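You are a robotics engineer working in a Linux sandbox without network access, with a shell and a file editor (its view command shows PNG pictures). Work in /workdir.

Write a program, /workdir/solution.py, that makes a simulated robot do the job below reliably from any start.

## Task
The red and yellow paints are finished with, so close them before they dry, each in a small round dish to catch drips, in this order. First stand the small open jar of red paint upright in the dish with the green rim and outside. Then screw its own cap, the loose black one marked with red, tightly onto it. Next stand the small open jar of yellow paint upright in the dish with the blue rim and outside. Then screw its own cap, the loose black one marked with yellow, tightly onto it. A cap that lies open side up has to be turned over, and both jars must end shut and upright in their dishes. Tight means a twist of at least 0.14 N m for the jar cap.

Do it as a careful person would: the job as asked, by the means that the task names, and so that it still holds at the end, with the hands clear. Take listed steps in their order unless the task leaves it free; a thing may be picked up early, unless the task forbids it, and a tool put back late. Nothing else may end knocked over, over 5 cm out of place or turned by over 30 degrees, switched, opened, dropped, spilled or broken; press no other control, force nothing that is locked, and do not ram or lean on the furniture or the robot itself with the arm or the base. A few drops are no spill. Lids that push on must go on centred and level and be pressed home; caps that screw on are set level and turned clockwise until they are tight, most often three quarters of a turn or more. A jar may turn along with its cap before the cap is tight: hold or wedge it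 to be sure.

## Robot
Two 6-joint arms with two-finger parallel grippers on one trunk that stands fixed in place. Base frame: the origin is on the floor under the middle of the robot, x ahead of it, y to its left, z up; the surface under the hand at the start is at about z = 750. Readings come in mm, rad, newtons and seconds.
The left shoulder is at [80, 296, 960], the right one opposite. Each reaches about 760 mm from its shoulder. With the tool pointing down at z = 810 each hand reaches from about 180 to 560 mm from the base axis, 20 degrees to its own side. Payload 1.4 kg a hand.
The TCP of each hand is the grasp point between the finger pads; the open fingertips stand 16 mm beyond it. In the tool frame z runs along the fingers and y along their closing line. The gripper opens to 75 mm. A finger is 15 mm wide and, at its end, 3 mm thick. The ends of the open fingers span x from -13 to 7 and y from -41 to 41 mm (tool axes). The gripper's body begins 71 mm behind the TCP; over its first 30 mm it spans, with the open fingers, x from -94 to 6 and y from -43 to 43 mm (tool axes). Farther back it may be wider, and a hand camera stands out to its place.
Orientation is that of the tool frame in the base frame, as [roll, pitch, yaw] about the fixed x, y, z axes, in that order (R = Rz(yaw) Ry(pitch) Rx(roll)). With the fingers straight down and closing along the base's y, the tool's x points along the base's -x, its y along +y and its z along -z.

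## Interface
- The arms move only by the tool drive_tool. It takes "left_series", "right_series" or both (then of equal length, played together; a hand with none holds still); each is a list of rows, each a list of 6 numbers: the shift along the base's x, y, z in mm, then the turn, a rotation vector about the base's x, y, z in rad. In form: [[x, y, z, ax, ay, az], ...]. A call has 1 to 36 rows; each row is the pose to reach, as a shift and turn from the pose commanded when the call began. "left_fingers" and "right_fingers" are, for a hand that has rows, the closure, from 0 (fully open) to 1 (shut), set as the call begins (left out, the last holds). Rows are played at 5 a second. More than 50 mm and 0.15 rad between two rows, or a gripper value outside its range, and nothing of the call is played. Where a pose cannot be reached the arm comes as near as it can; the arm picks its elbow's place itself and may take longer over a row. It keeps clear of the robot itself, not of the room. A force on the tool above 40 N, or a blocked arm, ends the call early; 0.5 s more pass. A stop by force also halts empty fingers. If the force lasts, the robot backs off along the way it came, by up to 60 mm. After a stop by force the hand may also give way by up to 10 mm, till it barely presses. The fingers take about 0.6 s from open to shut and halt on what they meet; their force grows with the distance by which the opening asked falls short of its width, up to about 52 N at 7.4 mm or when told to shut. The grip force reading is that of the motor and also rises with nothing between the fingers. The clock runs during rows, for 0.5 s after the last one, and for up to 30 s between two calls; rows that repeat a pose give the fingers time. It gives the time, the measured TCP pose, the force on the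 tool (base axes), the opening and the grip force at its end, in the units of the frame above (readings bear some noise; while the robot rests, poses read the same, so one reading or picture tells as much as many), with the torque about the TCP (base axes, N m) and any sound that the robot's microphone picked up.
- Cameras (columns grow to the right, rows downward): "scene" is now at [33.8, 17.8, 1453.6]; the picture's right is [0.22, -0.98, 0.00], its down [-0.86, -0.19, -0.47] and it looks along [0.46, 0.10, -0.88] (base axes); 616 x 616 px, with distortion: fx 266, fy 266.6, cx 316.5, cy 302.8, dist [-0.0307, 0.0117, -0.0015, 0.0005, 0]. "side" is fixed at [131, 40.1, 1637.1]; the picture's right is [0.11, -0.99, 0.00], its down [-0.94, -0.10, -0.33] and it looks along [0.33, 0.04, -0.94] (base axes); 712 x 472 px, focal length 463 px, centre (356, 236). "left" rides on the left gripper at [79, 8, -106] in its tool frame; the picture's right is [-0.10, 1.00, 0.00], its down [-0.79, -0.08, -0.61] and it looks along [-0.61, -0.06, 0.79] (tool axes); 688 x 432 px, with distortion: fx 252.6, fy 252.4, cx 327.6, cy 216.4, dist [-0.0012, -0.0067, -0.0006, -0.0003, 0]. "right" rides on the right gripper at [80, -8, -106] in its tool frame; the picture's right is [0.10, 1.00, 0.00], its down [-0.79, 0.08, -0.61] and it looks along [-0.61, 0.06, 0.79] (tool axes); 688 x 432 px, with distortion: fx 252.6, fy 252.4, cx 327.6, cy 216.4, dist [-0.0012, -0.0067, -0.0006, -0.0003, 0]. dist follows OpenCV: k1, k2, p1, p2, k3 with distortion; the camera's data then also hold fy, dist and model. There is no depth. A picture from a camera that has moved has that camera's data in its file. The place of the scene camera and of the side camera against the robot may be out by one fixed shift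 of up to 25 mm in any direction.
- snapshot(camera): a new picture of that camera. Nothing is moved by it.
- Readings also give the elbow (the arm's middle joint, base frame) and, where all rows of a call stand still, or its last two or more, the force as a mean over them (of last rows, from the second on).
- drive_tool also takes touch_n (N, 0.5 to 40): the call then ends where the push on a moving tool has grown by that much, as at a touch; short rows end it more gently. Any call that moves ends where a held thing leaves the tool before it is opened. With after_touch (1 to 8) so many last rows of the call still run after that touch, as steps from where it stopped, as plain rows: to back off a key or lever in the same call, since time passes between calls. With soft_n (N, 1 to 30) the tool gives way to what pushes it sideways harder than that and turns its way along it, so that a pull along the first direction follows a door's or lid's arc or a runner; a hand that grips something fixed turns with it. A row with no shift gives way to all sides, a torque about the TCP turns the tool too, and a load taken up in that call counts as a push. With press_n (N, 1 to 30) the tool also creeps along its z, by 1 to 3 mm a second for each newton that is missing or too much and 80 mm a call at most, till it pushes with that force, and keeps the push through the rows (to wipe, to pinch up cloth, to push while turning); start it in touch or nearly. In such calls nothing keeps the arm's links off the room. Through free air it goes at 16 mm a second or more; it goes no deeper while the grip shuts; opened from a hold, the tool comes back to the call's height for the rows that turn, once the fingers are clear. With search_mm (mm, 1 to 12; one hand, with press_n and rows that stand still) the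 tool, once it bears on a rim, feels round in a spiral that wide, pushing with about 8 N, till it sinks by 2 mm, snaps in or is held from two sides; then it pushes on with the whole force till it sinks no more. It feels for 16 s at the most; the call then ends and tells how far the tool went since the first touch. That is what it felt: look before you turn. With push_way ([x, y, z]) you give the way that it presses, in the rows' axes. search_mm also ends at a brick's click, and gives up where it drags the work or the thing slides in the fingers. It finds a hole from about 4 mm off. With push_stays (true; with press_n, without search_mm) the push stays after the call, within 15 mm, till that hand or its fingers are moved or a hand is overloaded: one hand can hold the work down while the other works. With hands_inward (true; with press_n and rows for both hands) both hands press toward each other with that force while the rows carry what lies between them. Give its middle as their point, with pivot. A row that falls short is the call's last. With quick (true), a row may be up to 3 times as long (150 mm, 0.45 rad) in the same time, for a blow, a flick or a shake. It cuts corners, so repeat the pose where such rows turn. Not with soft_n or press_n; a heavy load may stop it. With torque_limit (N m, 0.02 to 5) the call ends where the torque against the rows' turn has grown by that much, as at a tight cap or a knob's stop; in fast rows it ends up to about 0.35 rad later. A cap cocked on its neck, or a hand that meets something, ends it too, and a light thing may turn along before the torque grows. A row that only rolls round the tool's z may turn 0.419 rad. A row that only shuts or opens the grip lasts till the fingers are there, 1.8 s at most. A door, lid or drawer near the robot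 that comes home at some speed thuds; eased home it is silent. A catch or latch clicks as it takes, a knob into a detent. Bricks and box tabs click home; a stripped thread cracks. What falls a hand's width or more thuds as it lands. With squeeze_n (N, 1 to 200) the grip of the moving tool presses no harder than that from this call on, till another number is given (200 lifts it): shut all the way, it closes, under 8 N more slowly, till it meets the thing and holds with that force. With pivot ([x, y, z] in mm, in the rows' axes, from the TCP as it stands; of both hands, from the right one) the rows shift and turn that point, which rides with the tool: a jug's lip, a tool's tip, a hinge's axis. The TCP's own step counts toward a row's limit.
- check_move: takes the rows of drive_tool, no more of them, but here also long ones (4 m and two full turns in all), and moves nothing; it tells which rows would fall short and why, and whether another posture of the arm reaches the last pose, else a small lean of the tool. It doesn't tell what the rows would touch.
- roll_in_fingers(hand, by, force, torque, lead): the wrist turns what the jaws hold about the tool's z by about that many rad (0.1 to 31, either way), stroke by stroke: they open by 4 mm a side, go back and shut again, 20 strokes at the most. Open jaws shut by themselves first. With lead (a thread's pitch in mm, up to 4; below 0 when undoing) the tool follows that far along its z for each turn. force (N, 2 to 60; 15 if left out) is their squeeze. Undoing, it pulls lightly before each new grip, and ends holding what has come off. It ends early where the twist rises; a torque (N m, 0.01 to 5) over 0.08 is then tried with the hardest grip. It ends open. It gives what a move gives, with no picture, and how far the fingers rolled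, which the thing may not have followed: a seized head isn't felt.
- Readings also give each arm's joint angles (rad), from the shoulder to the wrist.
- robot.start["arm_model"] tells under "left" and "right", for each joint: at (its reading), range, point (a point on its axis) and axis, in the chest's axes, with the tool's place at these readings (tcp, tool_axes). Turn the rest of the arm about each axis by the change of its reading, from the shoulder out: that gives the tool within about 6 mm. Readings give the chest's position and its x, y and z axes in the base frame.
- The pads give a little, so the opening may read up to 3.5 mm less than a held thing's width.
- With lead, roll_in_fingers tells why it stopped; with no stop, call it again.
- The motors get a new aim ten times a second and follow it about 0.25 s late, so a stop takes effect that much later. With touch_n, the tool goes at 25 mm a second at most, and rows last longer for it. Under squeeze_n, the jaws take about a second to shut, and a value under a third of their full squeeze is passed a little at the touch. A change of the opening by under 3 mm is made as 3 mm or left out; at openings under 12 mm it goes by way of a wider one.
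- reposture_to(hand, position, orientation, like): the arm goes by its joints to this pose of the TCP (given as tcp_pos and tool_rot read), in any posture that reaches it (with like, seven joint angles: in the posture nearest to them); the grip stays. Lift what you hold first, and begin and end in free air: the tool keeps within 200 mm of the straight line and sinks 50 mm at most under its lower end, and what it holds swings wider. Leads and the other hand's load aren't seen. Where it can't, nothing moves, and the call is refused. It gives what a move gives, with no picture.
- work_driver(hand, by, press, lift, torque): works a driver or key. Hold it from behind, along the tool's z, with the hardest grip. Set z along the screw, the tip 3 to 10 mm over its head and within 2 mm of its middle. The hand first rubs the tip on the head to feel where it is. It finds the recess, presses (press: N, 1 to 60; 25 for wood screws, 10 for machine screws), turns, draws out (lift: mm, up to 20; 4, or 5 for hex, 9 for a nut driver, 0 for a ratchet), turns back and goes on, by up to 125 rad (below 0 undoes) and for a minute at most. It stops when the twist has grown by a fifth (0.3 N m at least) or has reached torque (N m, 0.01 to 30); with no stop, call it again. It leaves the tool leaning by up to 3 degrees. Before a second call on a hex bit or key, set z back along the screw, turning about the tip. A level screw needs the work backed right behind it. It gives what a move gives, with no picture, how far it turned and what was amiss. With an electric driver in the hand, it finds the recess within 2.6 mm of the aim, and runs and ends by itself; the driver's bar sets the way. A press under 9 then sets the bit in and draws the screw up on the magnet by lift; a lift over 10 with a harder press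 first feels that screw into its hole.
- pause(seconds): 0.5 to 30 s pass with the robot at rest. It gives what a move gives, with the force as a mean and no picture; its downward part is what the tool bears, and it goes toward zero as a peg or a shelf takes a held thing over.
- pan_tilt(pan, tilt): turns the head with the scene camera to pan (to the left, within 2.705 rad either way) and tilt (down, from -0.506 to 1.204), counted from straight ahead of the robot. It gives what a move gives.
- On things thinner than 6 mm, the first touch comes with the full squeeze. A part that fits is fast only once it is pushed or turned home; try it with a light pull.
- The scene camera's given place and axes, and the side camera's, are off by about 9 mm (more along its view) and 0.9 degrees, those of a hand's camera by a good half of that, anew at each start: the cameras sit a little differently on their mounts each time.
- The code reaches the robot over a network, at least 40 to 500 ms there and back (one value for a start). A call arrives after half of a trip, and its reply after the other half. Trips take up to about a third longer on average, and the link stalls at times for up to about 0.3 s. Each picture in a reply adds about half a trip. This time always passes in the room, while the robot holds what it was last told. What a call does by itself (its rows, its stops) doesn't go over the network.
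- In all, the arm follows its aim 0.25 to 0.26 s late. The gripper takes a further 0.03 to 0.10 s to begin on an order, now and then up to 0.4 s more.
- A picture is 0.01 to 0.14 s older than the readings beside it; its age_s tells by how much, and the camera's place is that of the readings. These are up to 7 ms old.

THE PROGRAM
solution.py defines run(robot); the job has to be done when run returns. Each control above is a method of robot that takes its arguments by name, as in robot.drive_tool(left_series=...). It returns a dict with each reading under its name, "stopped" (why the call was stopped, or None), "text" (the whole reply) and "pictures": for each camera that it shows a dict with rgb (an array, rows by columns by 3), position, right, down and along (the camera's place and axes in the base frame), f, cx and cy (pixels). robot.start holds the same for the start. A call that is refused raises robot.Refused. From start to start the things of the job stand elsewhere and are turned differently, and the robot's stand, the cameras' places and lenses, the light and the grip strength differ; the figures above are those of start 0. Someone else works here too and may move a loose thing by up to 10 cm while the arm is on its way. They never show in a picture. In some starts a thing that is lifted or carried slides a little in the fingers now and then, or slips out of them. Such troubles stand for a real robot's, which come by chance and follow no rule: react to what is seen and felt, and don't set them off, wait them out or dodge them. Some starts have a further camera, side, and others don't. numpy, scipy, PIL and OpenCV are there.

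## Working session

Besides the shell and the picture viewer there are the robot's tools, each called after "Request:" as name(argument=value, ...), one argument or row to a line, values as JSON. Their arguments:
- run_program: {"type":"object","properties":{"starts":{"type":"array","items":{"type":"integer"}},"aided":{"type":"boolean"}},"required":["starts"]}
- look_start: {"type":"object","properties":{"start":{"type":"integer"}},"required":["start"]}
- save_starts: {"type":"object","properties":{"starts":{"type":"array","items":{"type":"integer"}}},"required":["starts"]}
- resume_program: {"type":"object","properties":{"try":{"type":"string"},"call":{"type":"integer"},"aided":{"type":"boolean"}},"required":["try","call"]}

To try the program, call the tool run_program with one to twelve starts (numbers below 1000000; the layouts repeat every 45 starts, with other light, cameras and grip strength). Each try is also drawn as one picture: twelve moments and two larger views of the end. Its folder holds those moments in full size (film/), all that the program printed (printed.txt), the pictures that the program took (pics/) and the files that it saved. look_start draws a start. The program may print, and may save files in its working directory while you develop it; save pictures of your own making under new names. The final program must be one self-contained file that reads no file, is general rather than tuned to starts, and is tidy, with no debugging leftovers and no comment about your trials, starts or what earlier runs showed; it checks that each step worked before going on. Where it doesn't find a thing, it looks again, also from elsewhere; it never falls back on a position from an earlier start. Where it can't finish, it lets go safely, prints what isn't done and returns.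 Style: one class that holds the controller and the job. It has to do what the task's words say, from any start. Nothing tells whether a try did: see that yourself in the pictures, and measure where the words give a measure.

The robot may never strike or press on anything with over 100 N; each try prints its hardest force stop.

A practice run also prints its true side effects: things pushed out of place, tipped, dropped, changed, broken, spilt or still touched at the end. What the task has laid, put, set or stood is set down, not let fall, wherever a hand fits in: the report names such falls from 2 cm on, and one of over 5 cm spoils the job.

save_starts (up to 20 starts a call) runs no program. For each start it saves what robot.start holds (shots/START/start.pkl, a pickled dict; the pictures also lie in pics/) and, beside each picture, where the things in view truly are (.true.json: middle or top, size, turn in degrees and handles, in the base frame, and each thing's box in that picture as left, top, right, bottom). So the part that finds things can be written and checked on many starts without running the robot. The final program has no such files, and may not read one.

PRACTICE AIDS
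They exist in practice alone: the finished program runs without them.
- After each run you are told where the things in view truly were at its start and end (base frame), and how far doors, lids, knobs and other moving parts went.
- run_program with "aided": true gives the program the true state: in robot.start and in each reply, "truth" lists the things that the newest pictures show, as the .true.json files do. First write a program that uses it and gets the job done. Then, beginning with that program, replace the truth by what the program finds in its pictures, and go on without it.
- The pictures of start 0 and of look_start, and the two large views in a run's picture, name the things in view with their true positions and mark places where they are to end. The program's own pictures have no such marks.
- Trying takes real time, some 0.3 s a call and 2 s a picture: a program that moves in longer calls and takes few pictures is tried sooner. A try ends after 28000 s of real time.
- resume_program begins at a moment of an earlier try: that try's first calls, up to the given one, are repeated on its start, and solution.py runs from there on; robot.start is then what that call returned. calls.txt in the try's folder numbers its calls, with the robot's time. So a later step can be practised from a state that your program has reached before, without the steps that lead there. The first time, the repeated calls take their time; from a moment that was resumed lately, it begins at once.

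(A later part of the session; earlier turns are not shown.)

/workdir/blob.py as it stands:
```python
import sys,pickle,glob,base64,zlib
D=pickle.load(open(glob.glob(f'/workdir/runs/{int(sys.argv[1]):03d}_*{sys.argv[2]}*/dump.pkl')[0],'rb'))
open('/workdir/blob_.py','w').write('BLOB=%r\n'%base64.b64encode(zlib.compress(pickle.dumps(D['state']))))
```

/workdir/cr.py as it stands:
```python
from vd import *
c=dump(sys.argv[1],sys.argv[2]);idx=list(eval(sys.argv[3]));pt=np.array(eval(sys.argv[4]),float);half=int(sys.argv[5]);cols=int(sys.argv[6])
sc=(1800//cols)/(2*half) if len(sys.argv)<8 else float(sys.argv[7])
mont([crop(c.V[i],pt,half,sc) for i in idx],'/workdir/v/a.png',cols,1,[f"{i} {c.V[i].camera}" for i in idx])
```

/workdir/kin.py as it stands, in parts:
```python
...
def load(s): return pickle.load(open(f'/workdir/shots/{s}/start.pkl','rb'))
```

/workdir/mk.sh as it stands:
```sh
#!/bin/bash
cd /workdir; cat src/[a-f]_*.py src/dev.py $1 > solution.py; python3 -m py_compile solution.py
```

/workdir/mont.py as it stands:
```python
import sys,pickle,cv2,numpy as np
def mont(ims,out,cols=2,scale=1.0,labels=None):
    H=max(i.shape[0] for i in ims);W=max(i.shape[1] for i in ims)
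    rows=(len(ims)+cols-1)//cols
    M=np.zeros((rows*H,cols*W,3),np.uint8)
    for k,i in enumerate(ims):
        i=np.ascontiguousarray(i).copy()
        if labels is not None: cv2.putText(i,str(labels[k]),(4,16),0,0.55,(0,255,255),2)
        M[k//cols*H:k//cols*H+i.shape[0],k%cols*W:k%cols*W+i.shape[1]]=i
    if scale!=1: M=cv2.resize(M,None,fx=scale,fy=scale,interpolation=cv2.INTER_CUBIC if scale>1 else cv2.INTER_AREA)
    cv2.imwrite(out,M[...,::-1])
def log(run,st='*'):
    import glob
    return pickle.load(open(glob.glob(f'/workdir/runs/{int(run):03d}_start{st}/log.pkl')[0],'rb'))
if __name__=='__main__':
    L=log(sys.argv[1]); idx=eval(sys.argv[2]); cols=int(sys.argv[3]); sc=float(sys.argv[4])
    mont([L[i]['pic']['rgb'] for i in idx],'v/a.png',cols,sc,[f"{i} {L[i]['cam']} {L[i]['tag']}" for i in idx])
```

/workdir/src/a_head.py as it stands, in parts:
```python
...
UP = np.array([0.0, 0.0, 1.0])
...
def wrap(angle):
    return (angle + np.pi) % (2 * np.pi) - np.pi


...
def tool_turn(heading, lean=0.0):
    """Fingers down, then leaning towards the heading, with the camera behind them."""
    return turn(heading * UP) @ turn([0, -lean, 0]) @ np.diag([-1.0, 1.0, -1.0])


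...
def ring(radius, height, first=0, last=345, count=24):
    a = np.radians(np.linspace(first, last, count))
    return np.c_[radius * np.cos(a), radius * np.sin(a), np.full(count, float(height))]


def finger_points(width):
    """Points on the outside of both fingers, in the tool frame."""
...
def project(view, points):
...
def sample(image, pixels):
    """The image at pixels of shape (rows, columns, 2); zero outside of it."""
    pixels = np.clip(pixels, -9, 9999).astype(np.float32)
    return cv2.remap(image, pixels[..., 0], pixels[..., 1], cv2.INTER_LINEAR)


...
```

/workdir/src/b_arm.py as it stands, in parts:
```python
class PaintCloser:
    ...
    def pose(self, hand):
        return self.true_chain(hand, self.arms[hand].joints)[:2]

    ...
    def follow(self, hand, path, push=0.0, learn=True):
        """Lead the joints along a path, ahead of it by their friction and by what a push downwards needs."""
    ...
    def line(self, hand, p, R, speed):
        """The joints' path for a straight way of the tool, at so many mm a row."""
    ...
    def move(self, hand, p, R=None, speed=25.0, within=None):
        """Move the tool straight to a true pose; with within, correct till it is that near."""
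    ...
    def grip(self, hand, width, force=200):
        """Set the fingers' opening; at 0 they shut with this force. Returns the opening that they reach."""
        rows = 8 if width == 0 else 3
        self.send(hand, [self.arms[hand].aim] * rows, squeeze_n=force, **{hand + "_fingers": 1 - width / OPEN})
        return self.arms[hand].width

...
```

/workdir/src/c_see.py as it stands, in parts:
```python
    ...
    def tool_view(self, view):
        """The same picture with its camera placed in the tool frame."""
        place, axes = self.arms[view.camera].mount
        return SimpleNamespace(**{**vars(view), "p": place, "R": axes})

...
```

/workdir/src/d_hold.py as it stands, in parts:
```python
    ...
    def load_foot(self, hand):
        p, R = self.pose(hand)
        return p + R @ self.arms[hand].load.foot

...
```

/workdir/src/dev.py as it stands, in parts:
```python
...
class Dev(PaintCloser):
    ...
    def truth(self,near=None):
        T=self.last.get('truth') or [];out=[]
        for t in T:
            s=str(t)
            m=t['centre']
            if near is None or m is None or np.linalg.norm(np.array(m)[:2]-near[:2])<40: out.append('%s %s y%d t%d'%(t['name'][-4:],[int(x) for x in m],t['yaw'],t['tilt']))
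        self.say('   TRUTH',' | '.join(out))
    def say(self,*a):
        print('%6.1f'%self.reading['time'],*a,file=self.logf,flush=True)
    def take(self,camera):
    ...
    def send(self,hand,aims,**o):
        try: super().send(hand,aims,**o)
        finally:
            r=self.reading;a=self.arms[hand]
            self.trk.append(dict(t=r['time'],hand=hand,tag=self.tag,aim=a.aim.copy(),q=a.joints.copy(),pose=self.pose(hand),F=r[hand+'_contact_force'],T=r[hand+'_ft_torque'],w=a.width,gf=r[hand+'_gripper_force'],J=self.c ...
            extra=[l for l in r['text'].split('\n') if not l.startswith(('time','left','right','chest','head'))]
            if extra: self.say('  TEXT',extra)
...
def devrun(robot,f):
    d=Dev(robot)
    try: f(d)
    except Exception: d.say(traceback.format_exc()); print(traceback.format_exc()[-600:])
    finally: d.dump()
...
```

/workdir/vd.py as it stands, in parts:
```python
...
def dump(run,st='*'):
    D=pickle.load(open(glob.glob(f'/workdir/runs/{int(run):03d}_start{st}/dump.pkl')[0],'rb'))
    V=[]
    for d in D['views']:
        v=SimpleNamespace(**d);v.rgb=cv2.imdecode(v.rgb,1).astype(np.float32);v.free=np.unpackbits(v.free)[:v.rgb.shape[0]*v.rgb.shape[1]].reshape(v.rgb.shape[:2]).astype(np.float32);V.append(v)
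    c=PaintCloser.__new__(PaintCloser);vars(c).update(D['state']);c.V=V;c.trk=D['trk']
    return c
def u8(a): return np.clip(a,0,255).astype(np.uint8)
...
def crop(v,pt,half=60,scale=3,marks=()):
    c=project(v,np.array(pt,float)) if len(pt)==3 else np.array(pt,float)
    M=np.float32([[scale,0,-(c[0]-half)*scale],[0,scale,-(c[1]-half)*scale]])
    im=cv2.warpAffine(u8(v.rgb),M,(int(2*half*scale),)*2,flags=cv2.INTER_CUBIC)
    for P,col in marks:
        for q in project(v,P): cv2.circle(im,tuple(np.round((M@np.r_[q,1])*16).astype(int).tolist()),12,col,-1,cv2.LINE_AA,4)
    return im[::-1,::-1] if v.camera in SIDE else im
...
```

View /workdir/v/a.png

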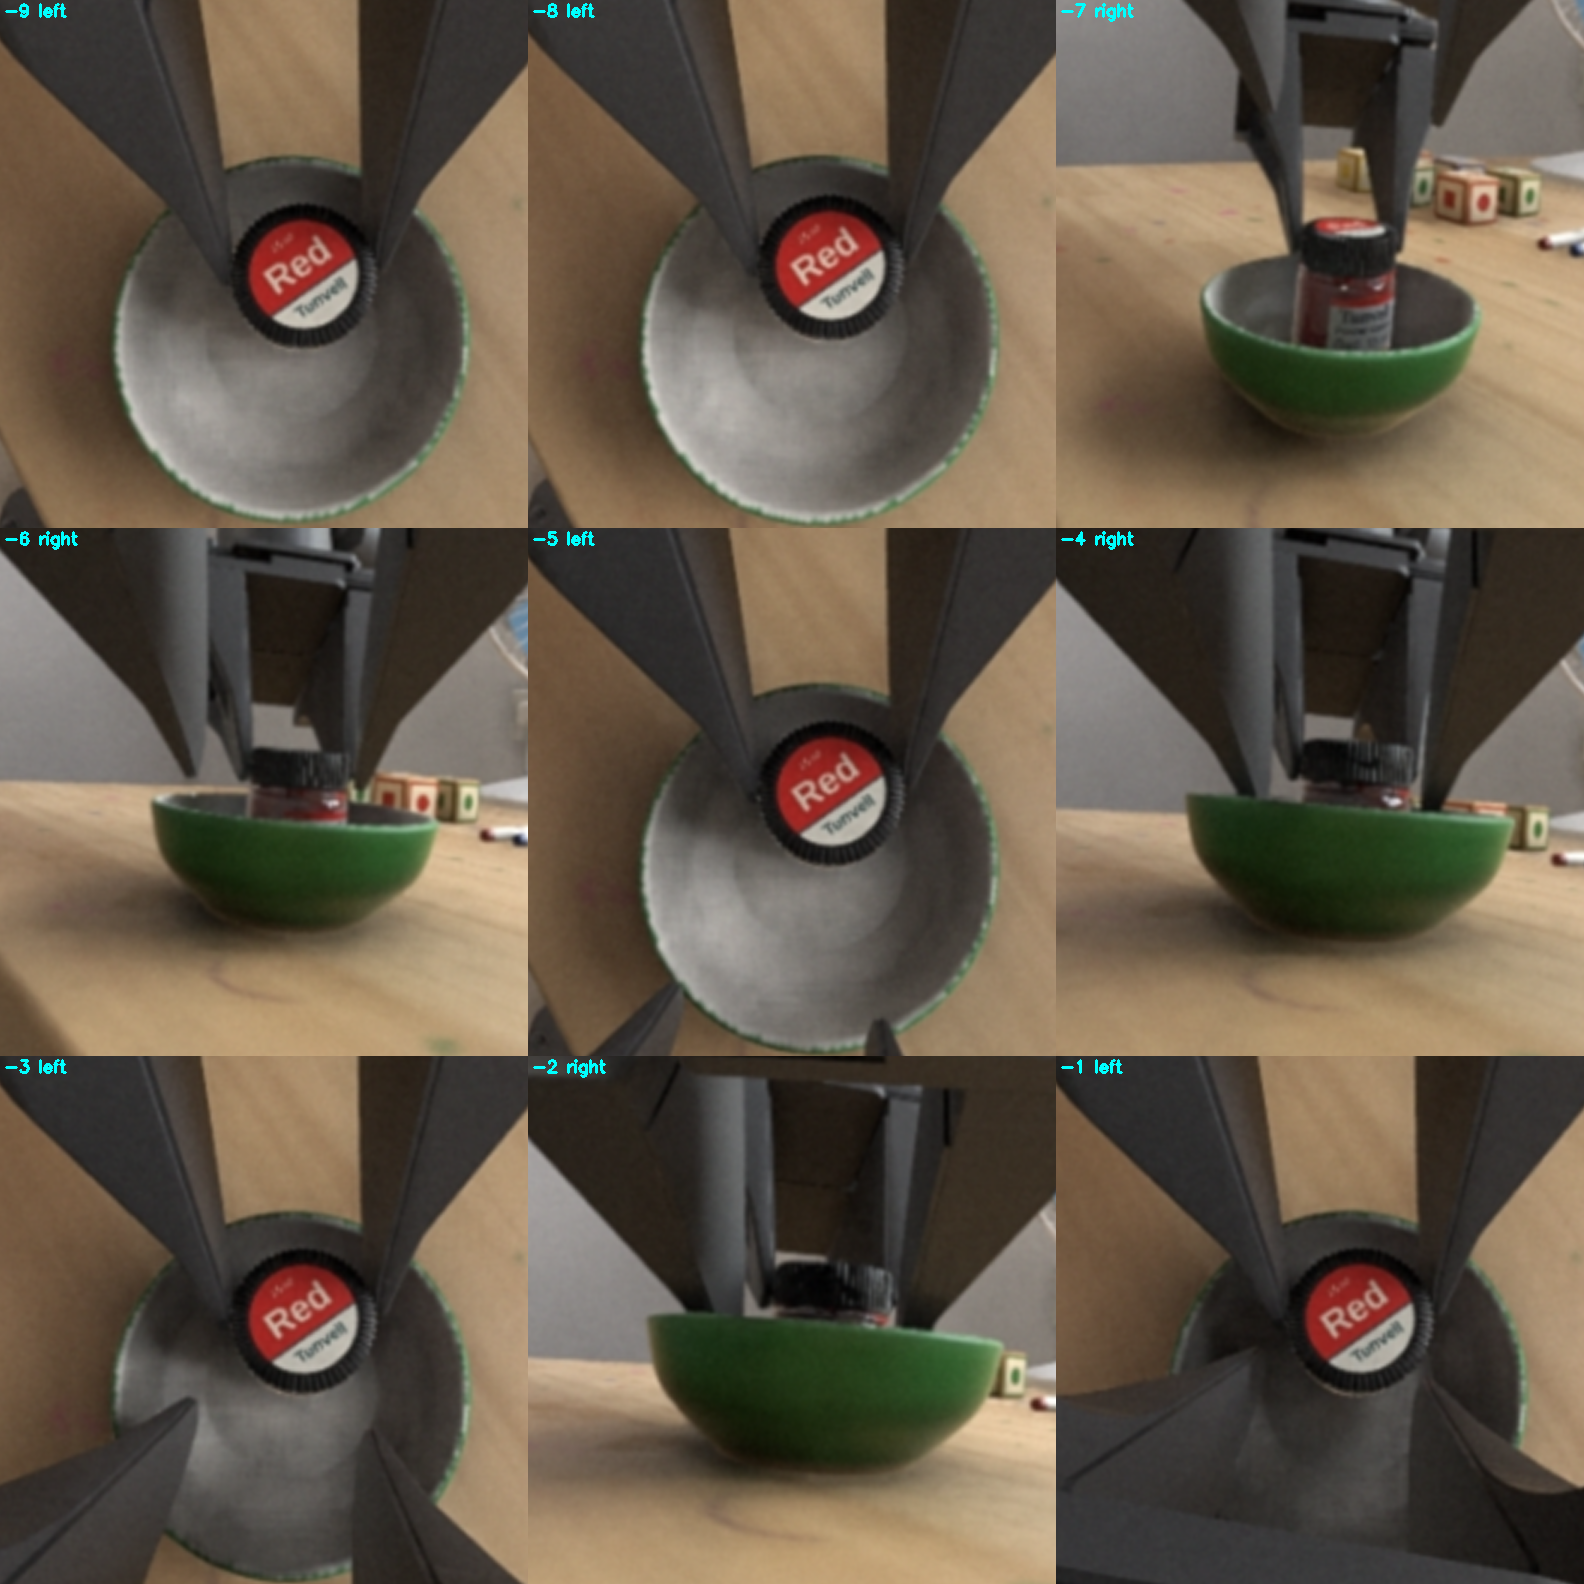

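```bash
cd /workdir; cat > fing.py <<'E'
from vd import *
ims=[]
for run,st in((11,0),(11,10)):
  c=dump(run,st)
  for hand,y in(('left',-37.5),('right',37.5)):
    V=[v for v in c.V if v.camera==hand and v.width>74][:6]
    v=c.tool_view(V[0]);rgb=np.percentile([w.rgb for w in V],70,axis=0).astype(np.float32)
    s=7
    z,x=np.meshgrid(np.arange(-50,30,1/s),np.arange(-70,20,1/s),indexing='ij')
    P=np.dstack([x,np.full(x.shape,y),z]);im=u8(sample(rgb,project(v,P))**0.7*5.2)
    for k in range(-70,21,10): cv2.line(im,((k+70)*s,0),((k+70)*s,im.shape[0]),(0,160,255) if k==0 else (90,200,90),1)
    for k in range(-50,31,10): cv2.line(im,(0,(k+50)*s),(im.shape[1],(k+50)*s),(0,160,255) if k==0 else (90,200,90),1)
    for q in finger_points(75): cv2.circle(im,(int((q[0]+70)*s),int((q[2]+50)*s)),2,(255,0,0),-1)
    ims.append(im)
mont(ims,'/workdir/v/a.png',2,1)
E
./py fing.py
```

```text
(no output)
```

View /workdir/v/a.png

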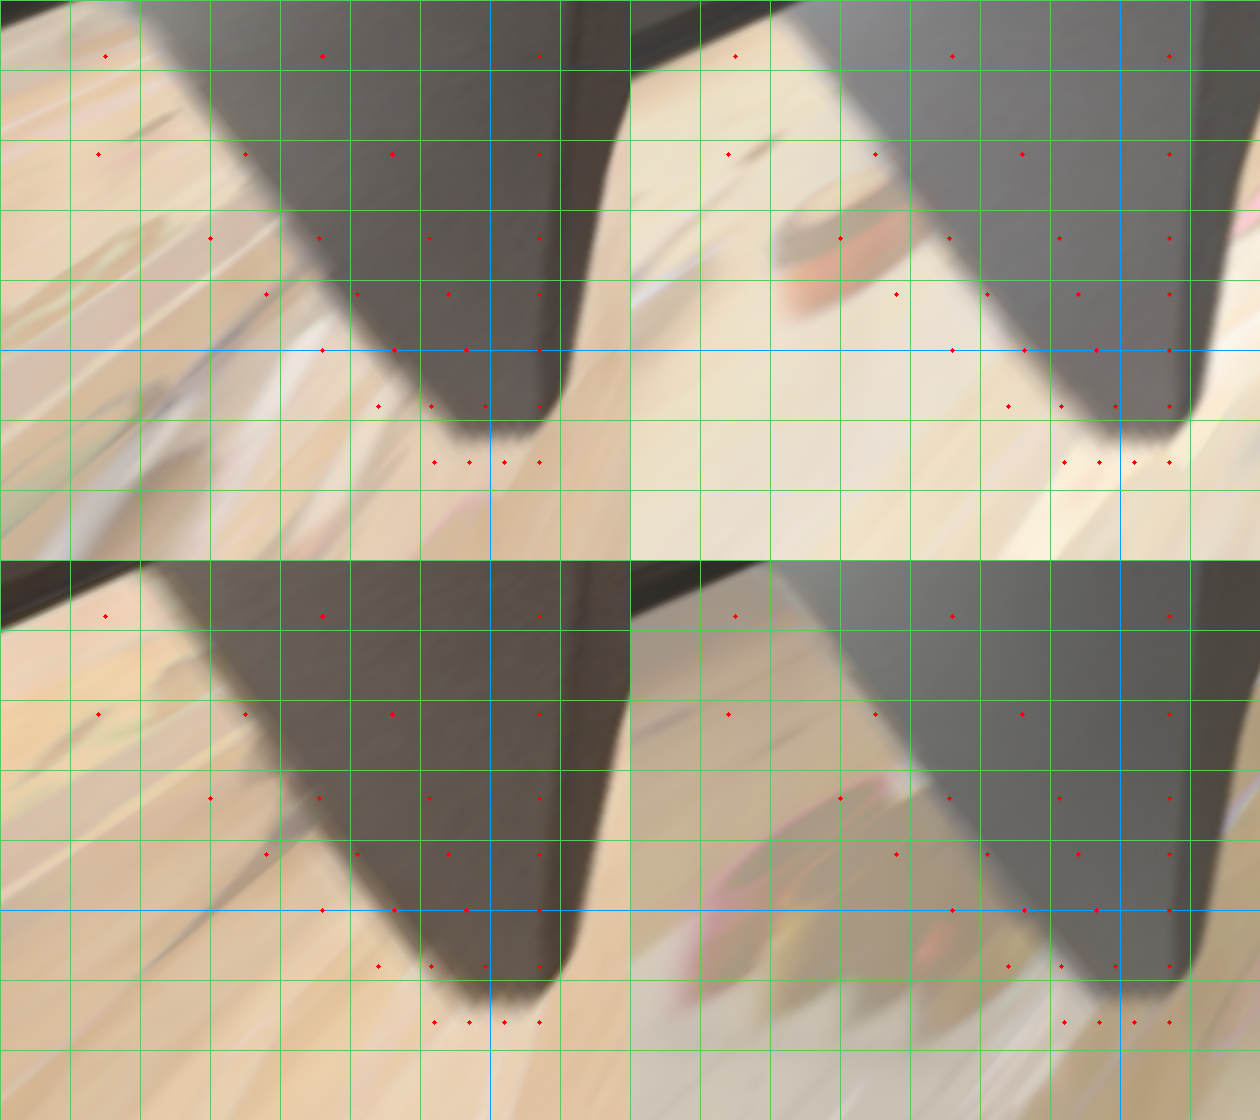

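```bash
cd /workdir; cat > ov.py <<'E'
from vd import *
c=dump(16,0)
foot=c.load_foot('left')*[1,1,0]+758*UP
def outline(w):
    pts=[(-7.5,15.5),(-1,15.7),(4,15),(5.7,11)]+[(-7.5-0.71*k,15.5-k) for k in range(5,50,5)]+[(5.7+0.06*k,11-k) for k in range(5,50,5)]
    return np.array([[x,s*(w/2+0.7),z] for x,z in pts for s in(1,-1)])
ims=[]
for i in(-7,-6,-4,-2,-5,-3,-1):
    v=c.V[i];vy=v if v.camera=='right' else c.V[i-1]
    Ry=vy.R@vy.mount[1].T;py=vy.p-Ry@vy.mount[0]
    f=c.things.get('x',np.array([339.4,185.8,758]))
    ims.append(crop(v,f+30*UP,75,3,[(f+ring(15.7,39),(0,255,0)),(f+ring(15.7,27),(0,255,255)),(py+outline(38)@Ry.T,(255,255,0))]))
mont(ims,'/workdir/v/a.png',4,1)
E
./py ov.py
```

```text
(no output)
```

View /workdir/v/a.png

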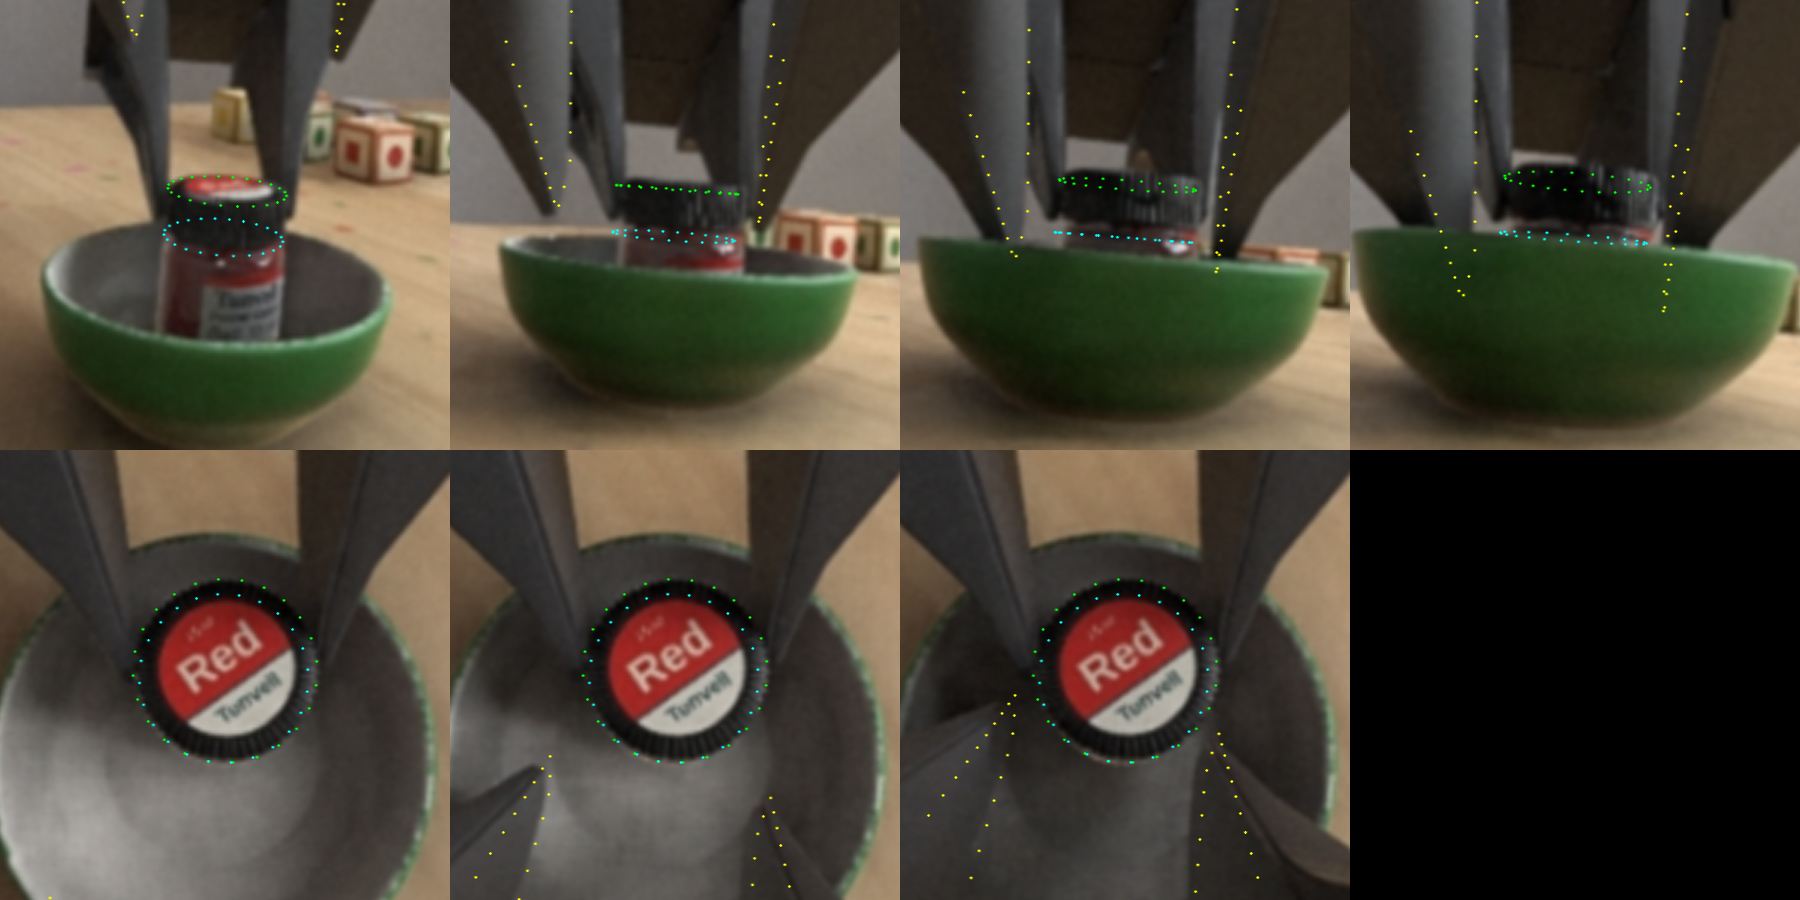

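```bash
cd /workdir; python3 blob.py 16 start0; tail -1 runs/016_start0/calls.txt | cut -c1-150
cat > t7.py <<'E'
def ypose(foot,h,th,d=3,zc=15):
    R=tool_turn(h,th);return foot+zc*UP-d*np.array([np.cos(h),np.sin(h),0])-R@np.array([-7.5,0,15.5]),R
def run(robot):
    def f(d):
        h='left';A=d.arms[h];Y='right';B=d.arms[Y]
        H=np.radians(45);lam=np.radians(25);th=np.radians(52)
        way=np.array([np.cos(H),np.sin(H),0]);left=np.cross(UP,way)
        foot=d.load_foot(h)*[1,1,0]+758*UP
        def tr(): d.take(h);d.truth(foot)
        def st(tag):
            r=d.reading;p,R=d.pose(h)
            d.say(tag,'foot',d.load_foot(h)-foot,'head %.1f'%np.degrees(wrap(np.arctan2(-R[1,0],-R[0,0])-H)),'F',r[h+'_contact_force'],'T',r[h+'_ft_torque'],'Y F',r[Y+'_contact_force'],'T',r[Y+'_ft_torque'],'lag',((A.aim-A.strain-A.joints)*1000).round(),A.width,r[Y+'_width'])
        d.grip(Y,38)
        f2=foot+2*way-2*left+1*UP
        p,R=ypose(f2,H,th,12,22);d.move(Y,p,R,speed=6,within=1.0);tr()
        for dd in(5,3,0,-3):
            p,R=ypose(f2,H,th,dd);d.move(Y,p,R,speed=5,within=1.0);d.take(Y);tr();d.say('Y at',dd,d.pose(Y)[0]-p,d.reading[Y+'_contact_force'])
            try: d.say('pinch',dd,d.grip(Y,0,15))
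            except Setback as e: d.say(e)
            tr();d.grip(Y,38)
        p,R=ypose(f2,H,th,3);d.move(Y,p,R,speed=5,within=1.0);d.grip(Y,0,30);st('pinched');tr()
        c=d.load_foot(h)
        for a in range(10,-21,-5):
            R=tool_turn(H+np.radians(a),-lam);d.follow(h,d.line(h,c-R@A.load.foot,R,10),learn=False);st('turn %d'%a);tr()
    devrun(robot,f)
E
./mk.sh "blob_.py t7.py"
```

```text
180 348.9 s drive_tool
```

Request:
resume_program(
  try="016_start0",
  call=180,
  aided=true,
)

```text
start 0: the program ran to its end; ended at 412 s after 49 calls; force stops 0; side effects: jar red is still touched; jar red/cap is still touched; picture: runs/017_start0/film.png
truly, at the start (base frame, mm): 
truly, at the end (base frame, mm): paint jar middle [334.0, 192.0, 778.0], turned -65.0 degrees; mixing dish middle [324.0, 183.0, 765.0], turned 88.0 degrees; paint jar middle [653.0, -14.0, 768.0], turned -90.0 degrees; mixing dish middle [295.0, -136.0, 765.0], turned 180.0 degrees; jar cap middle [334.0, 192.0, 793.0], turned -31.0 degrees; crayon middle [580.0, 207.0, 754.0], turned 2.0 degrees; crayon middle [586.0, 183.0, 754.0], turned -2.0 degrees; crayon middle [580.0, 255.0, 754.0], turned 3.0 degrees; crayon middle [586.0, 231.0, 754.0], turned -4.0 degrees; number block middle [549.0, 330.0, 767.0], turned -93.0 degrees; number block middle [545.0, 392.0, 767.0], turned -78.0 degrees; jar cap middle [613.0, 94.0, 756.0], turned 30.0 degrees; letter block middle [610.0, 336.0, 767.0], turned -86.0 degrees; number block middle [549.0, 454.0, 767.0], turned -95.0 degrees; jar cap middle [660.0, 106.0, 756.0], turned -40.0 degrees; letter block middle [614.0, 398.0, 767.0], turned -99.0 degrees
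```

```bash
cd /workdir; cut -c1-230 runs/017_start0/dev.txt | grep -v "^ *File\|^  *[~a-z]\| grip " | head -70; ./py cr.py 17 0 "(0,2,3,5,6,8,9,11,12,13,16,20)" "[339,186,785]" 75 4 3
```

```text
 353.6    TRUTH  jar [333, 191, 777] y-64 t0 | dish [323, 182, 765] y89 t0 |  cap [333, 191, 792] y3 t0
 358.0    TRUTH  jar [333, 191, 777] y-64 t0 | dish [323, 182, 765] y89 t0 |  cap [333, 191, 792] y3 t0
 358.0 Y at 5 [0.4  0.19 0.73] [1.0, 0.0, 1.7]
 361.1 pinch 5 28.8
 361.1    TRUTH  jar [334, 191, 777] y-64 t1 | dish [323, 182, 765] y89 t0 |  cap [333, 191, 792] y3 t0
 363.9    TRUTH  jar [333, 191, 776] y-64 t0 | dish [323, 182, 765] y89 t0 |  cap [333, 191, 792] y3 t0
 363.9 Y at 3 [1.31 0.12 0.37] [-1.8, -3.9, 0.9]
 367.1 pinch 3 29.4
 367.1    TRUTH  jar [333, 191, 776] y-64 t1 | dish [323, 182, 765] y89 t0 |  cap [333, 191, 792] y3 t0
 370.5    TRUTH  jar [333, 191, 776] y-64 t0 | dish [323, 182, 765] y89 t0 |  cap [333, 191, 792] y3 t0
 370.5 Y at 0 [0.72 0.24 0.74] [-1.7, -3.0, 1.7]
 377.8 pinch 0 32.9
 377.8    TRUTH  jar [334, 191, 776] y-64 t0 | dish [323, 182, 765] y89 t0 |  cap [334, 191, 792] y3 t0
 382.0    TRUTH  jar [334, 191, 776] y-64 t1 | dish [323, 182, 765] y89 t0 |  cap [334, 191, 792] y3 t1
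 382.0 Y at -3 [0.67 0.47 0.47] [-0.5, 1.0, 1.8]
 389.4 pinch -3 34.7
 389.4    TRUTH  jar [334, 190, 776] y-64 t1 | dish [323, 182, 765] y88 t0 |  cap [334, 191, 792] y3 t1
 396.2 pinched foot [3.03 0.64 0.17] head 15.2 F [-0.6, 0.2, -0.1] T [0.01, -0.05, 0.06] Y F [0.9, 3.1, 0.8] T [0.04, -0.1, -0.02] lag [ 3. 11. -8. 14.  0. -8.] 31.0 29.1
 396.2    TRUTH  jar [334, 191, 776] y-64 t0 | dish [323, 182, 765] y88 t0 |  cap [334, 191, 792] y3 t1
 398.4 turn 10 foot [2.75 0.3  0.86] head 10.1 F [-4.3, 0.5, 0.2] T [0.04, -0.04, 0.08] Y F [1.8, 3.8, 0.7] T [-0.01, -0.03, 0.02] lag [  4.  15. -16.  12.   9. -10.] 31.0 28.8
 398.4    TRUTH  jar [334, 191, 777] y-65 t1 | dish [323, 182, 765] y88 t0 |  cap [334, 192, 793] y-2 t1
 400.6 turn 5 foot [2.58 0.29 1.31] head 5.7 F [-3.4, -0.8, 1.2] T [0.04, -0.05, 0.07] Y F [1.3, 2.9, -0.2] T [0.08, -0.02, -0.04] lag [  4.  18. -19.  12.   8. -19.] 31.0 28.8
 400.6    TRUTH  jar [334, 192, 777] y-65 t1 | dish [323, 183, 765] y88 t0 |  cap [334, 192, 793] y-6 t1
 403.0 turn 0 foot [2.99 0.69 1.19] head 0.6 F [-4.3, 0.8, 0.6] T [-0.01, 0.0, 0.05] Y F [0.9, 3.5, 0.1] T [0.04, -0.04, -0.02] lag [  5.  20. -22.  16.   7. -17.] 31.0 28.8
 403.0    TRUTH  jar [334, 192, 777] y-65 t0 | dish [324, 183, 765] y88 t0 |  cap [334, 192, 793] y-12 t0
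 405.2 turn -5 foot [2.75 0.53 1.4 ] head -4.7 F [-4.5, -0.4, 0.4] T [-0.01, -0.04, 0.07] Y F [0.7, 3.0, 0.5] T [0.04, -0.05, 0.0] lag [  6.  19. -21.  14.  11. -11.] 31.0 28.8
 405.2    TRUTH  jar [334, 192, 778] y-65 t1 | dish [324, 183, 765] y88 t0 |  cap [334, 192, 793] y-17 t1
 407.4 turn -10 foot [2.74 0.42 1.46] head -9.4 F [-4.1, -0.4, 0.3] T [0.0, 0.04, 0.11] Y F [1.6, 3.2, -0.3] T [0.04, -0.07, -0.04] lag [  9.  21. -25.  18.  15. -14.] 31.0 28.8
 407.4    TRUTH  jar [334, 192, 777] y-65 t1 | dish [324, 183, 765] y88 t0 |  cap [334, 192, 793] y-21 t1
 409.8 turn -15 foot [2.52 0.74 1.63] head -14.8 F [-4.1, 1.6, 1.6] T [-0.01, -0.07, 0.07] Y F [2.3, 2.6, -1.0] T [0.06, -0.02, -0.04] lag [  6.  18. -19.  12.  10.  -9.] 31.0 28.8
 409.8    TRUTH  jar [334, 192, 777] y-65 t1 | dish [324, 183, 765] y88 t0 |  cap [334, 192, 793] y-27 t1
 412.0 turn -20 foot [2.79 0.56 1.55] head -19.3 F [-4.1, -0.4, 0.9] T [0.02, -0.07, 0.09] Y F [1.4, 2.5, -0.6] T [0.09, -0.03, 0.01] lag [  9.  17. -19.  12.  15. -13.] 31.0 28.8
 412.0    TRUTH  jar [334, 192, 778] y-65 t1 | dish [324, 183, 765] y88 t0 |  cap [334, 192, 793] y-31 t1
```

View /workdir/v/a.png

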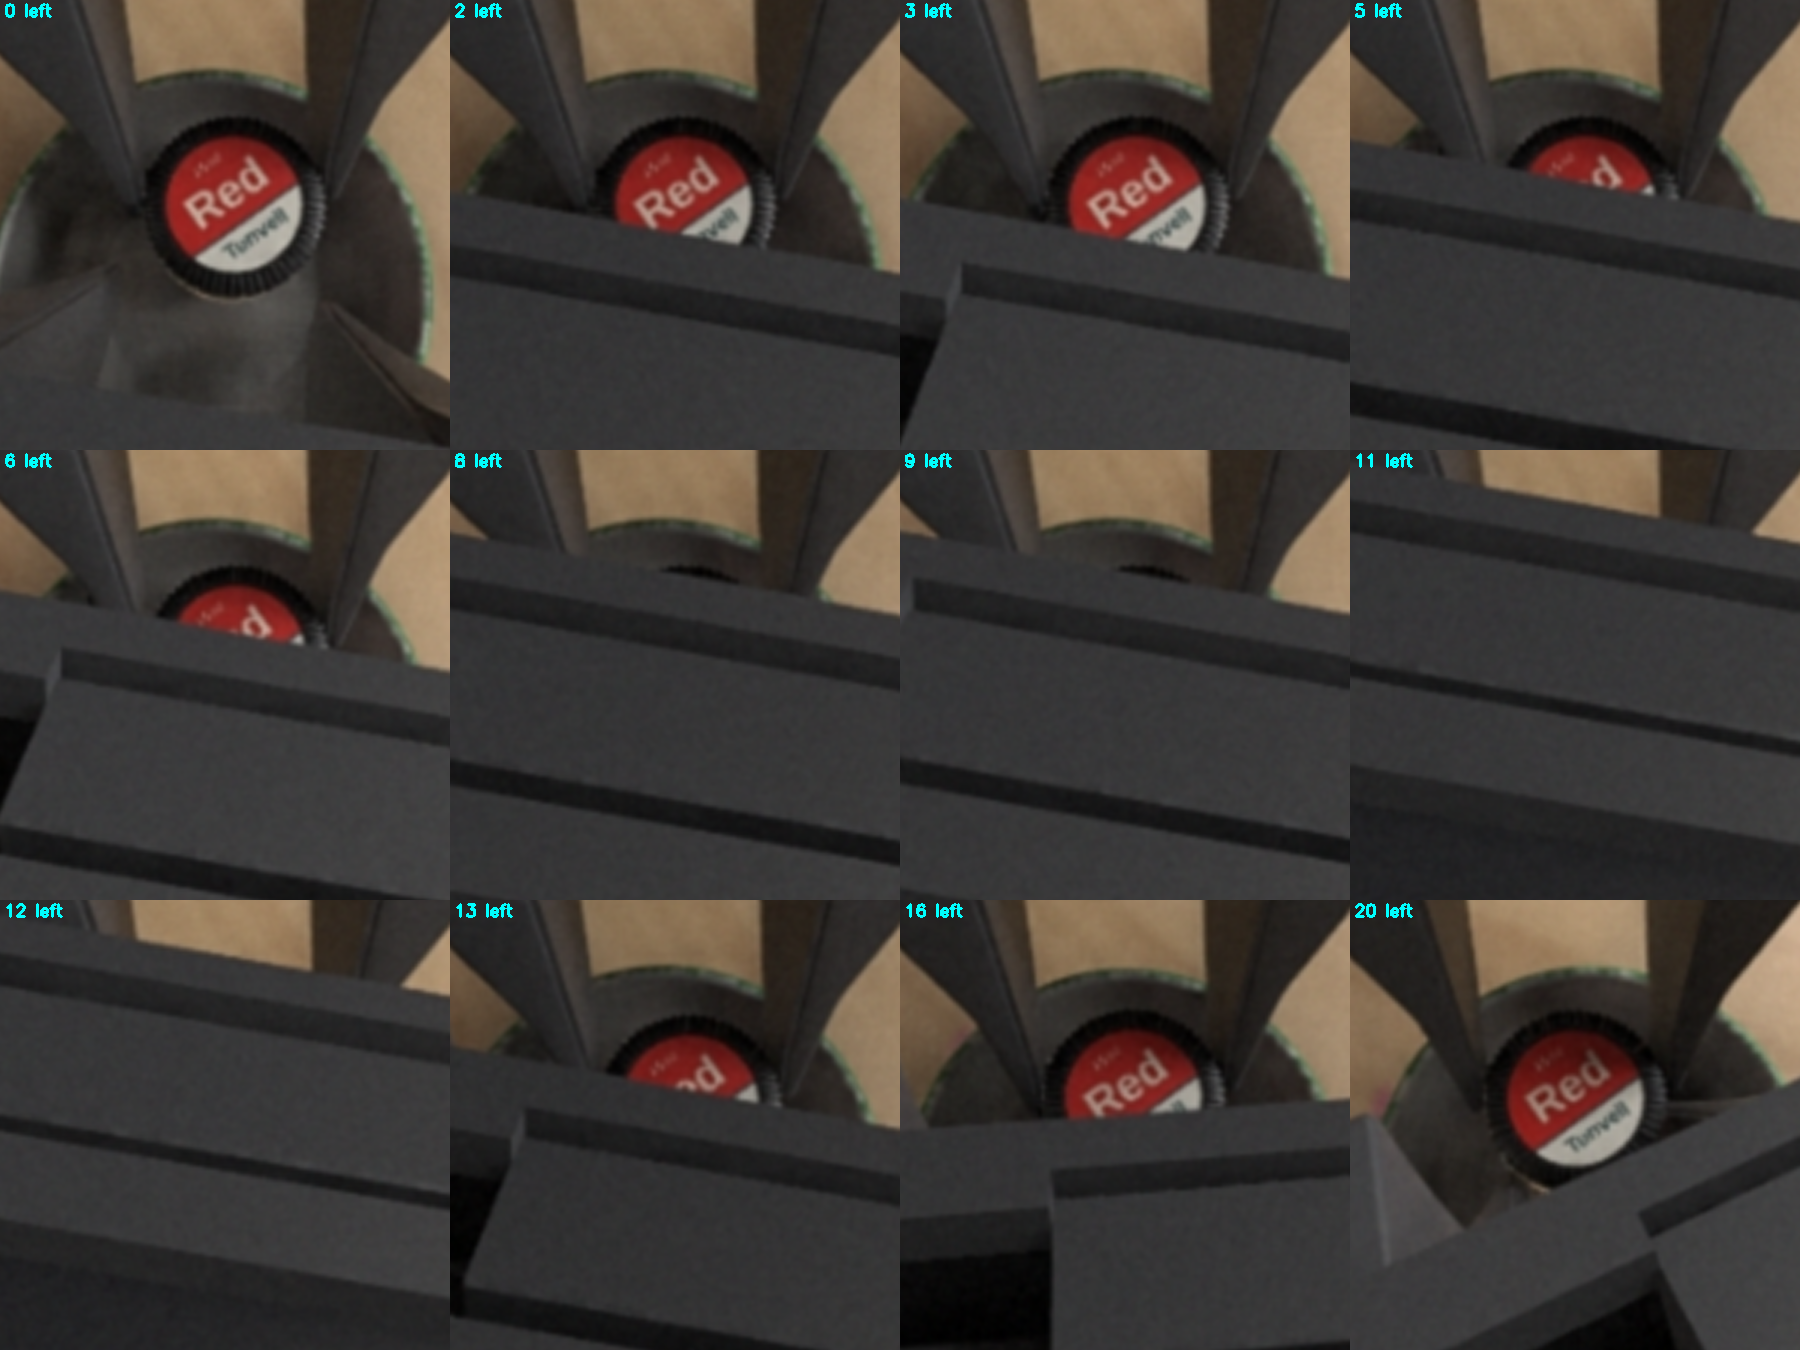

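```bash
cd /workdir; python3 blob.py 17 start0; tail -1 runs/017_start0/calls.txt | cut -c1-150
cat > t8.py <<'E'
def run(robot):
    def f(d):
        h='left';A=d.arms[h];Y='right';B=d.arms[Y]
        H=np.radians(45);lam=np.radians(25);th=np.radians(52)
        foot=d.load_foot(h)*[1,1,0]+758*UP
        def tr(): d.take(h);d.truth(foot)
        def st(tag):
            r=d.reading;p,R=d.pose(h)
            d.say(tag,'foot',d.load_foot(h)-foot,'head %.1f'%np.degrees(wrap(np.arctan2(-R[1,0],-R[0,0])-H)),'F',r[h+'_contact_force'],'T',r[h+'_ft_torque'],'Y F',r[Y+'_contact_force'],'T',r[Y+'_ft_torque'],'lag',((A.aim-A.strain-A.joints)*1000).round(),A.width,r[Y+'_width'])
        c=d.load_foot(h)
        for k in range(3):
            d.send(h,[A.joints]*2);d.grip(h,37)
            R=tool_turn(H+np.radians(10),-lam);d.move(h,c-R@A.load.foot,R,speed=12,within=1);st('back');tr()
            d.grip(h,0);st('shut');c=d.load_foot(h)
            for a in range(6,-23,-4):
                R=tool_turn(H+np.radians(a),-lam);d.follow(h,d.line(h,c-R@A.load.foot,R,10),learn=False);st('turn %d'%a);tr()
    devrun(robot,f)
E
./mk.sh "blob_.py t8.py"
```

```text
229 412.1 s snapshot
```

Request:
resume_program(
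  try="017_start0",
  call=229,
  aided=true,
)

```text
start 0: the program ran to its end; ended at 462 s after 38 calls; force stops 0; side effects: jar red/cap is still touched; picture: runs/018_start0/film.png
truly, at the start (base frame, mm): 
truly, at the end (base frame, mm): paint jar middle [341.0, 194.0, 776.0], turned -80.0 degrees; mixing dish middle [329.0, 186.0, 765.0], turned 85.0 degrees; paint jar middle [653.0, -14.0, 768.0], turned -90.0 degrees; mixing dish middle [295.0, -136.0, 765.0], turned 180.0 degrees; jar cap middle [341.0, 194.0, 791.0], turned -73.0 degrees; crayon middle [580.0, 207.0, 754.0], turned 2.0 degrees; crayon middle [580.0, 255.0, 754.0], turned 3.0 degrees; crayon middle [586.0, 183.0, 754.0], turned -2.0 degrees; number block middle [549.0, 330.0, 767.0], turned -93.0 degrees; crayon middle [586.0, 231.0, 754.0], turned -4.0 degrees; number block middle [545.0, 392.0, 767.0], turned -78.0 degrees; jar cap middle [613.0, 94.0, 756.0], turned 30.0 degrees; letter block middle [610.0, 336.0, 767.0], turned -86.0 degrees; number block middle [549.0, 454.0, 767.0], turned -95.0 degrees; jar cap middle [660.0, 106.0, 756.0], turned -40.0 degrees; letter block middle [614.0, 398.0, 767.0], turned -99.0 degrees
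learn=False);st('turn %d'%a);tr()
                                      ~~~~~~~~^^^^^^^^^^^^^^^^^^^^^^^^^^^^^^^^^^^^^^^^^^^^^^
  File "solution.py", line 474, in follow
    self.send(hand, aims + aims[-1:])
    ~~~~~~~~~^^^^^^^^^^^^^^^^^^^^^^^^
  File "solution.py", line 1057, in send
    try: super().send(hand,aims,**o)
         ~~~~~~~~~~~~^^^^^^^^^^^^^^^
  File "solution.py", line 460, in send
    raise Setback(f"the {hand} arm {self.reading['stopped']}")
<run_path>.Setback: the left arm stopped in row 8 (right hand): the held thing left the tool; the commanded pose is now the measured one
```

```bash
cd /workdir; cut -c1-230 runs/018_start0/dev.txt | grep -v "^ *File\|^  *[~a-z]\| grip " | sed -E 's/^ *[0-9.]+ +TRUTH +jar \[([^]]*)\] (y[-0-9]+ t[0-9]+) \| dish[^|]*\| +cap \[[^]]*\] (y[-0-9]+).*/    > \1 \2 cap \3/' | tr -s ' ' | awk '/^ >/{printf "%s",$0;next}{printf "\n%s",$0}' | head -50
```

```text
 425.1 back foot [0.41 0.49 1.22] head 9.9 F [1.1, 0.6, -0.2] T [0.06, -0.05, 0.0] Y F [1.6, 2.2, 0.4] T [0.06, -0.04, 0.03] lag [ 2. 17. -11. 12. -14. -8.] 36.9 28.8 > 334, 191, 777 y-66 t1 cap y-31
 427.7 shut foot [0.27 0.46 1.12] head 9.9 F [0.1, -0.1, 0.1] T [0.05, 0.01, 0.02] Y F [1.1, 2.8, -0.5] T [0.09, -0.04, -0.02] lag [ 2. 16. -11. 12. -13. -8.] 30.4 28.8
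 429.6 turn 6 foot [0.13 0.74 1.14] head 7.0 F [-3.5, -0.3, -0.3] T [-0.04, -0.03, 0.1] Y F [2.2, 2.5, 0.3] T [0.03, -0.01, -0.01] lag [ 5. 20. -19. 16. 5. -22.] 30.4 28.8 > 334, 191, 777 y-66 t1 cap y-34
 431.7 turn 2 foot [0.51 0.81 1.13] head 2.5 F [-1.7, 0.4, 1.9] T [-0.03, 0.02, 0.07] Y F [1.5, 1.6, 0.6] T [0.09, -0.06, -0.05] lag [ 5. 14. -9. 8. 5. -13.] 30.4 28.5 > 334, 191, 777 y-67 t2 cap y-39
 433.9 turn -2 foot [0.36 0.12 0.8 ] head -0.9 F [-1.7, -0.3, 1.0] T [-0.06, -0.03, 0.12] Y F [1.1, 1.0, 0.0] T [0.08, -0.04, -0.04] lag [ 6. 17. -17. 16. 10. -21.] 30.4 28.5 > 334, 191, 777 y-68 t2 cap y-42
 436.1 turn -6 foot [1.09 0.09 0.86] head -5.0 F [-4.3, 0.1, 1.6] T [-0.03, -0.05, 0.19] Y F [1.5, 2.6, -0.3] T [0.07, 0.0, -0.05] lag [ 6. 17. -15. 15. 8. -22.] 30.4 28.5 > 334, 191, 777 y-69 t1 cap y-46
 438.3 turn -10 foot [ 1.11 -0.04 0.96] head -8.5 F [-3.9, -0.4, 0.8] T [0.0, -0.03, 0.22] Y F [2.1, 3.3, -1.1] T [0.05, -0.06, -0.05] lag [ 11. 18. -19. 19. 17. -25.] 30.4 28.2 > 335, 191, 777 y-69 t2 cap y-50
 440.5 turn -14 foot [ 1.7 -0.08 0.96] head -12.6 F [-3.3, 1.0, 0.8] T [-0.05, -0.07, 0.23] Y F [0.7, 2.0, 0.9] T [0.09, -0.01, -0.11] lag [ 9. 14. -12. 13. 12. -25.] 30.4 28.2 > 335, 191, 777 y-70 t2 cap y-54
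 442.7 turn -18 foot [ 2.35 -0.55 0.89] head -16.4 F [-3.2, -0.4, 0.5] T [0.0, -0.03, 0.25] Y F [1.6, 2.6, 0.2] T [0.03, 0.01, -0.14] lag [ 11. 16. -14. 18. 17. -27.] 30.4 28.2 > 335, 191, 777 y-71 t2 cap y-57
 445.1 turn -22 foot [ 2.56 -1.09 0.73] head -20.3 F [-3.7, 1.2, 0.4] T [-0.01, 0.01, 0.24] Y F [2.0, 2.1, -0.5] T [-0.04, 0.0, -0.14] lag [ 12. 16. -15. 19. 20. -28.] 30.4 27.9 > 336, 190, 777 y-72 t2 cap y-61
 452.8 back foot [ 0.3 -0.37 1.65] head 10.3 F [-2.8, -0.7, 0.8] T [0.05, -0.03, -0.02] Y F [1.9, 2.3, 0.2] T [0.01, 0.03, -0.09] lag [ 3. 19. -15. 13. -6. 0.] 37.5 27.9 > 335, 190, 777 y-72 t2 cap y-61
 455.4 shut foot [ 0.7 -0.87 1.65] head 10.3 F [-3.6, 0.4, 0.6] T [-0.01, -0.06, 0.0] Y F [0.4, 1.1, 0.5] T [0.09, 0.03, -0.03] lag [ 1. 16. -11. 10. -6. -1.] 31.0 27.9
 457.4 turn 6 foot [ 1.53 -1.21 2.5 ] head 7.5 F [-4.4, -0.3, 0.8] T [-0.01, -0.04, 0.26] Y F [0.6, 1.6, -0.3] T [0.03, 0.0, -0.18] lag [ 8. 22. -21. 17. 10. -29.] 31.0 27.9 > 336, 190, 777 y-72 t2 cap y-63
 459.5 turn 2 foot [ 2.07 -1.48 2.51] head 3.8 F [-4.0, 0.1, -0.4] T [-0.03, -0.06, 0.29] Y F [0.6, 1.8, -0.3] T [0.06, 0.02, -0.18] lag [ 8. 21. -19. 17. 11. -34.] 31.0 27.9 > 336, 190, 778 y-73 t2 cap y-67
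 462.1 TEXT ['stopped in row 8 (right hand): the held thing left the tool; the commanded pose is now the measured one']
 462.1 Traceback (most recent call last):
 R=tool_turn(H+np.radians(a),-lam);d.follow(h,d.line(h,c-R@A.load.foot,R,10),learn=False);st('turn %d'%a);tr()
<run_path>.Setback: the left arm stopped in row 8 (right hand): the held thing left the tool; the commanded pose is now the measured one
```

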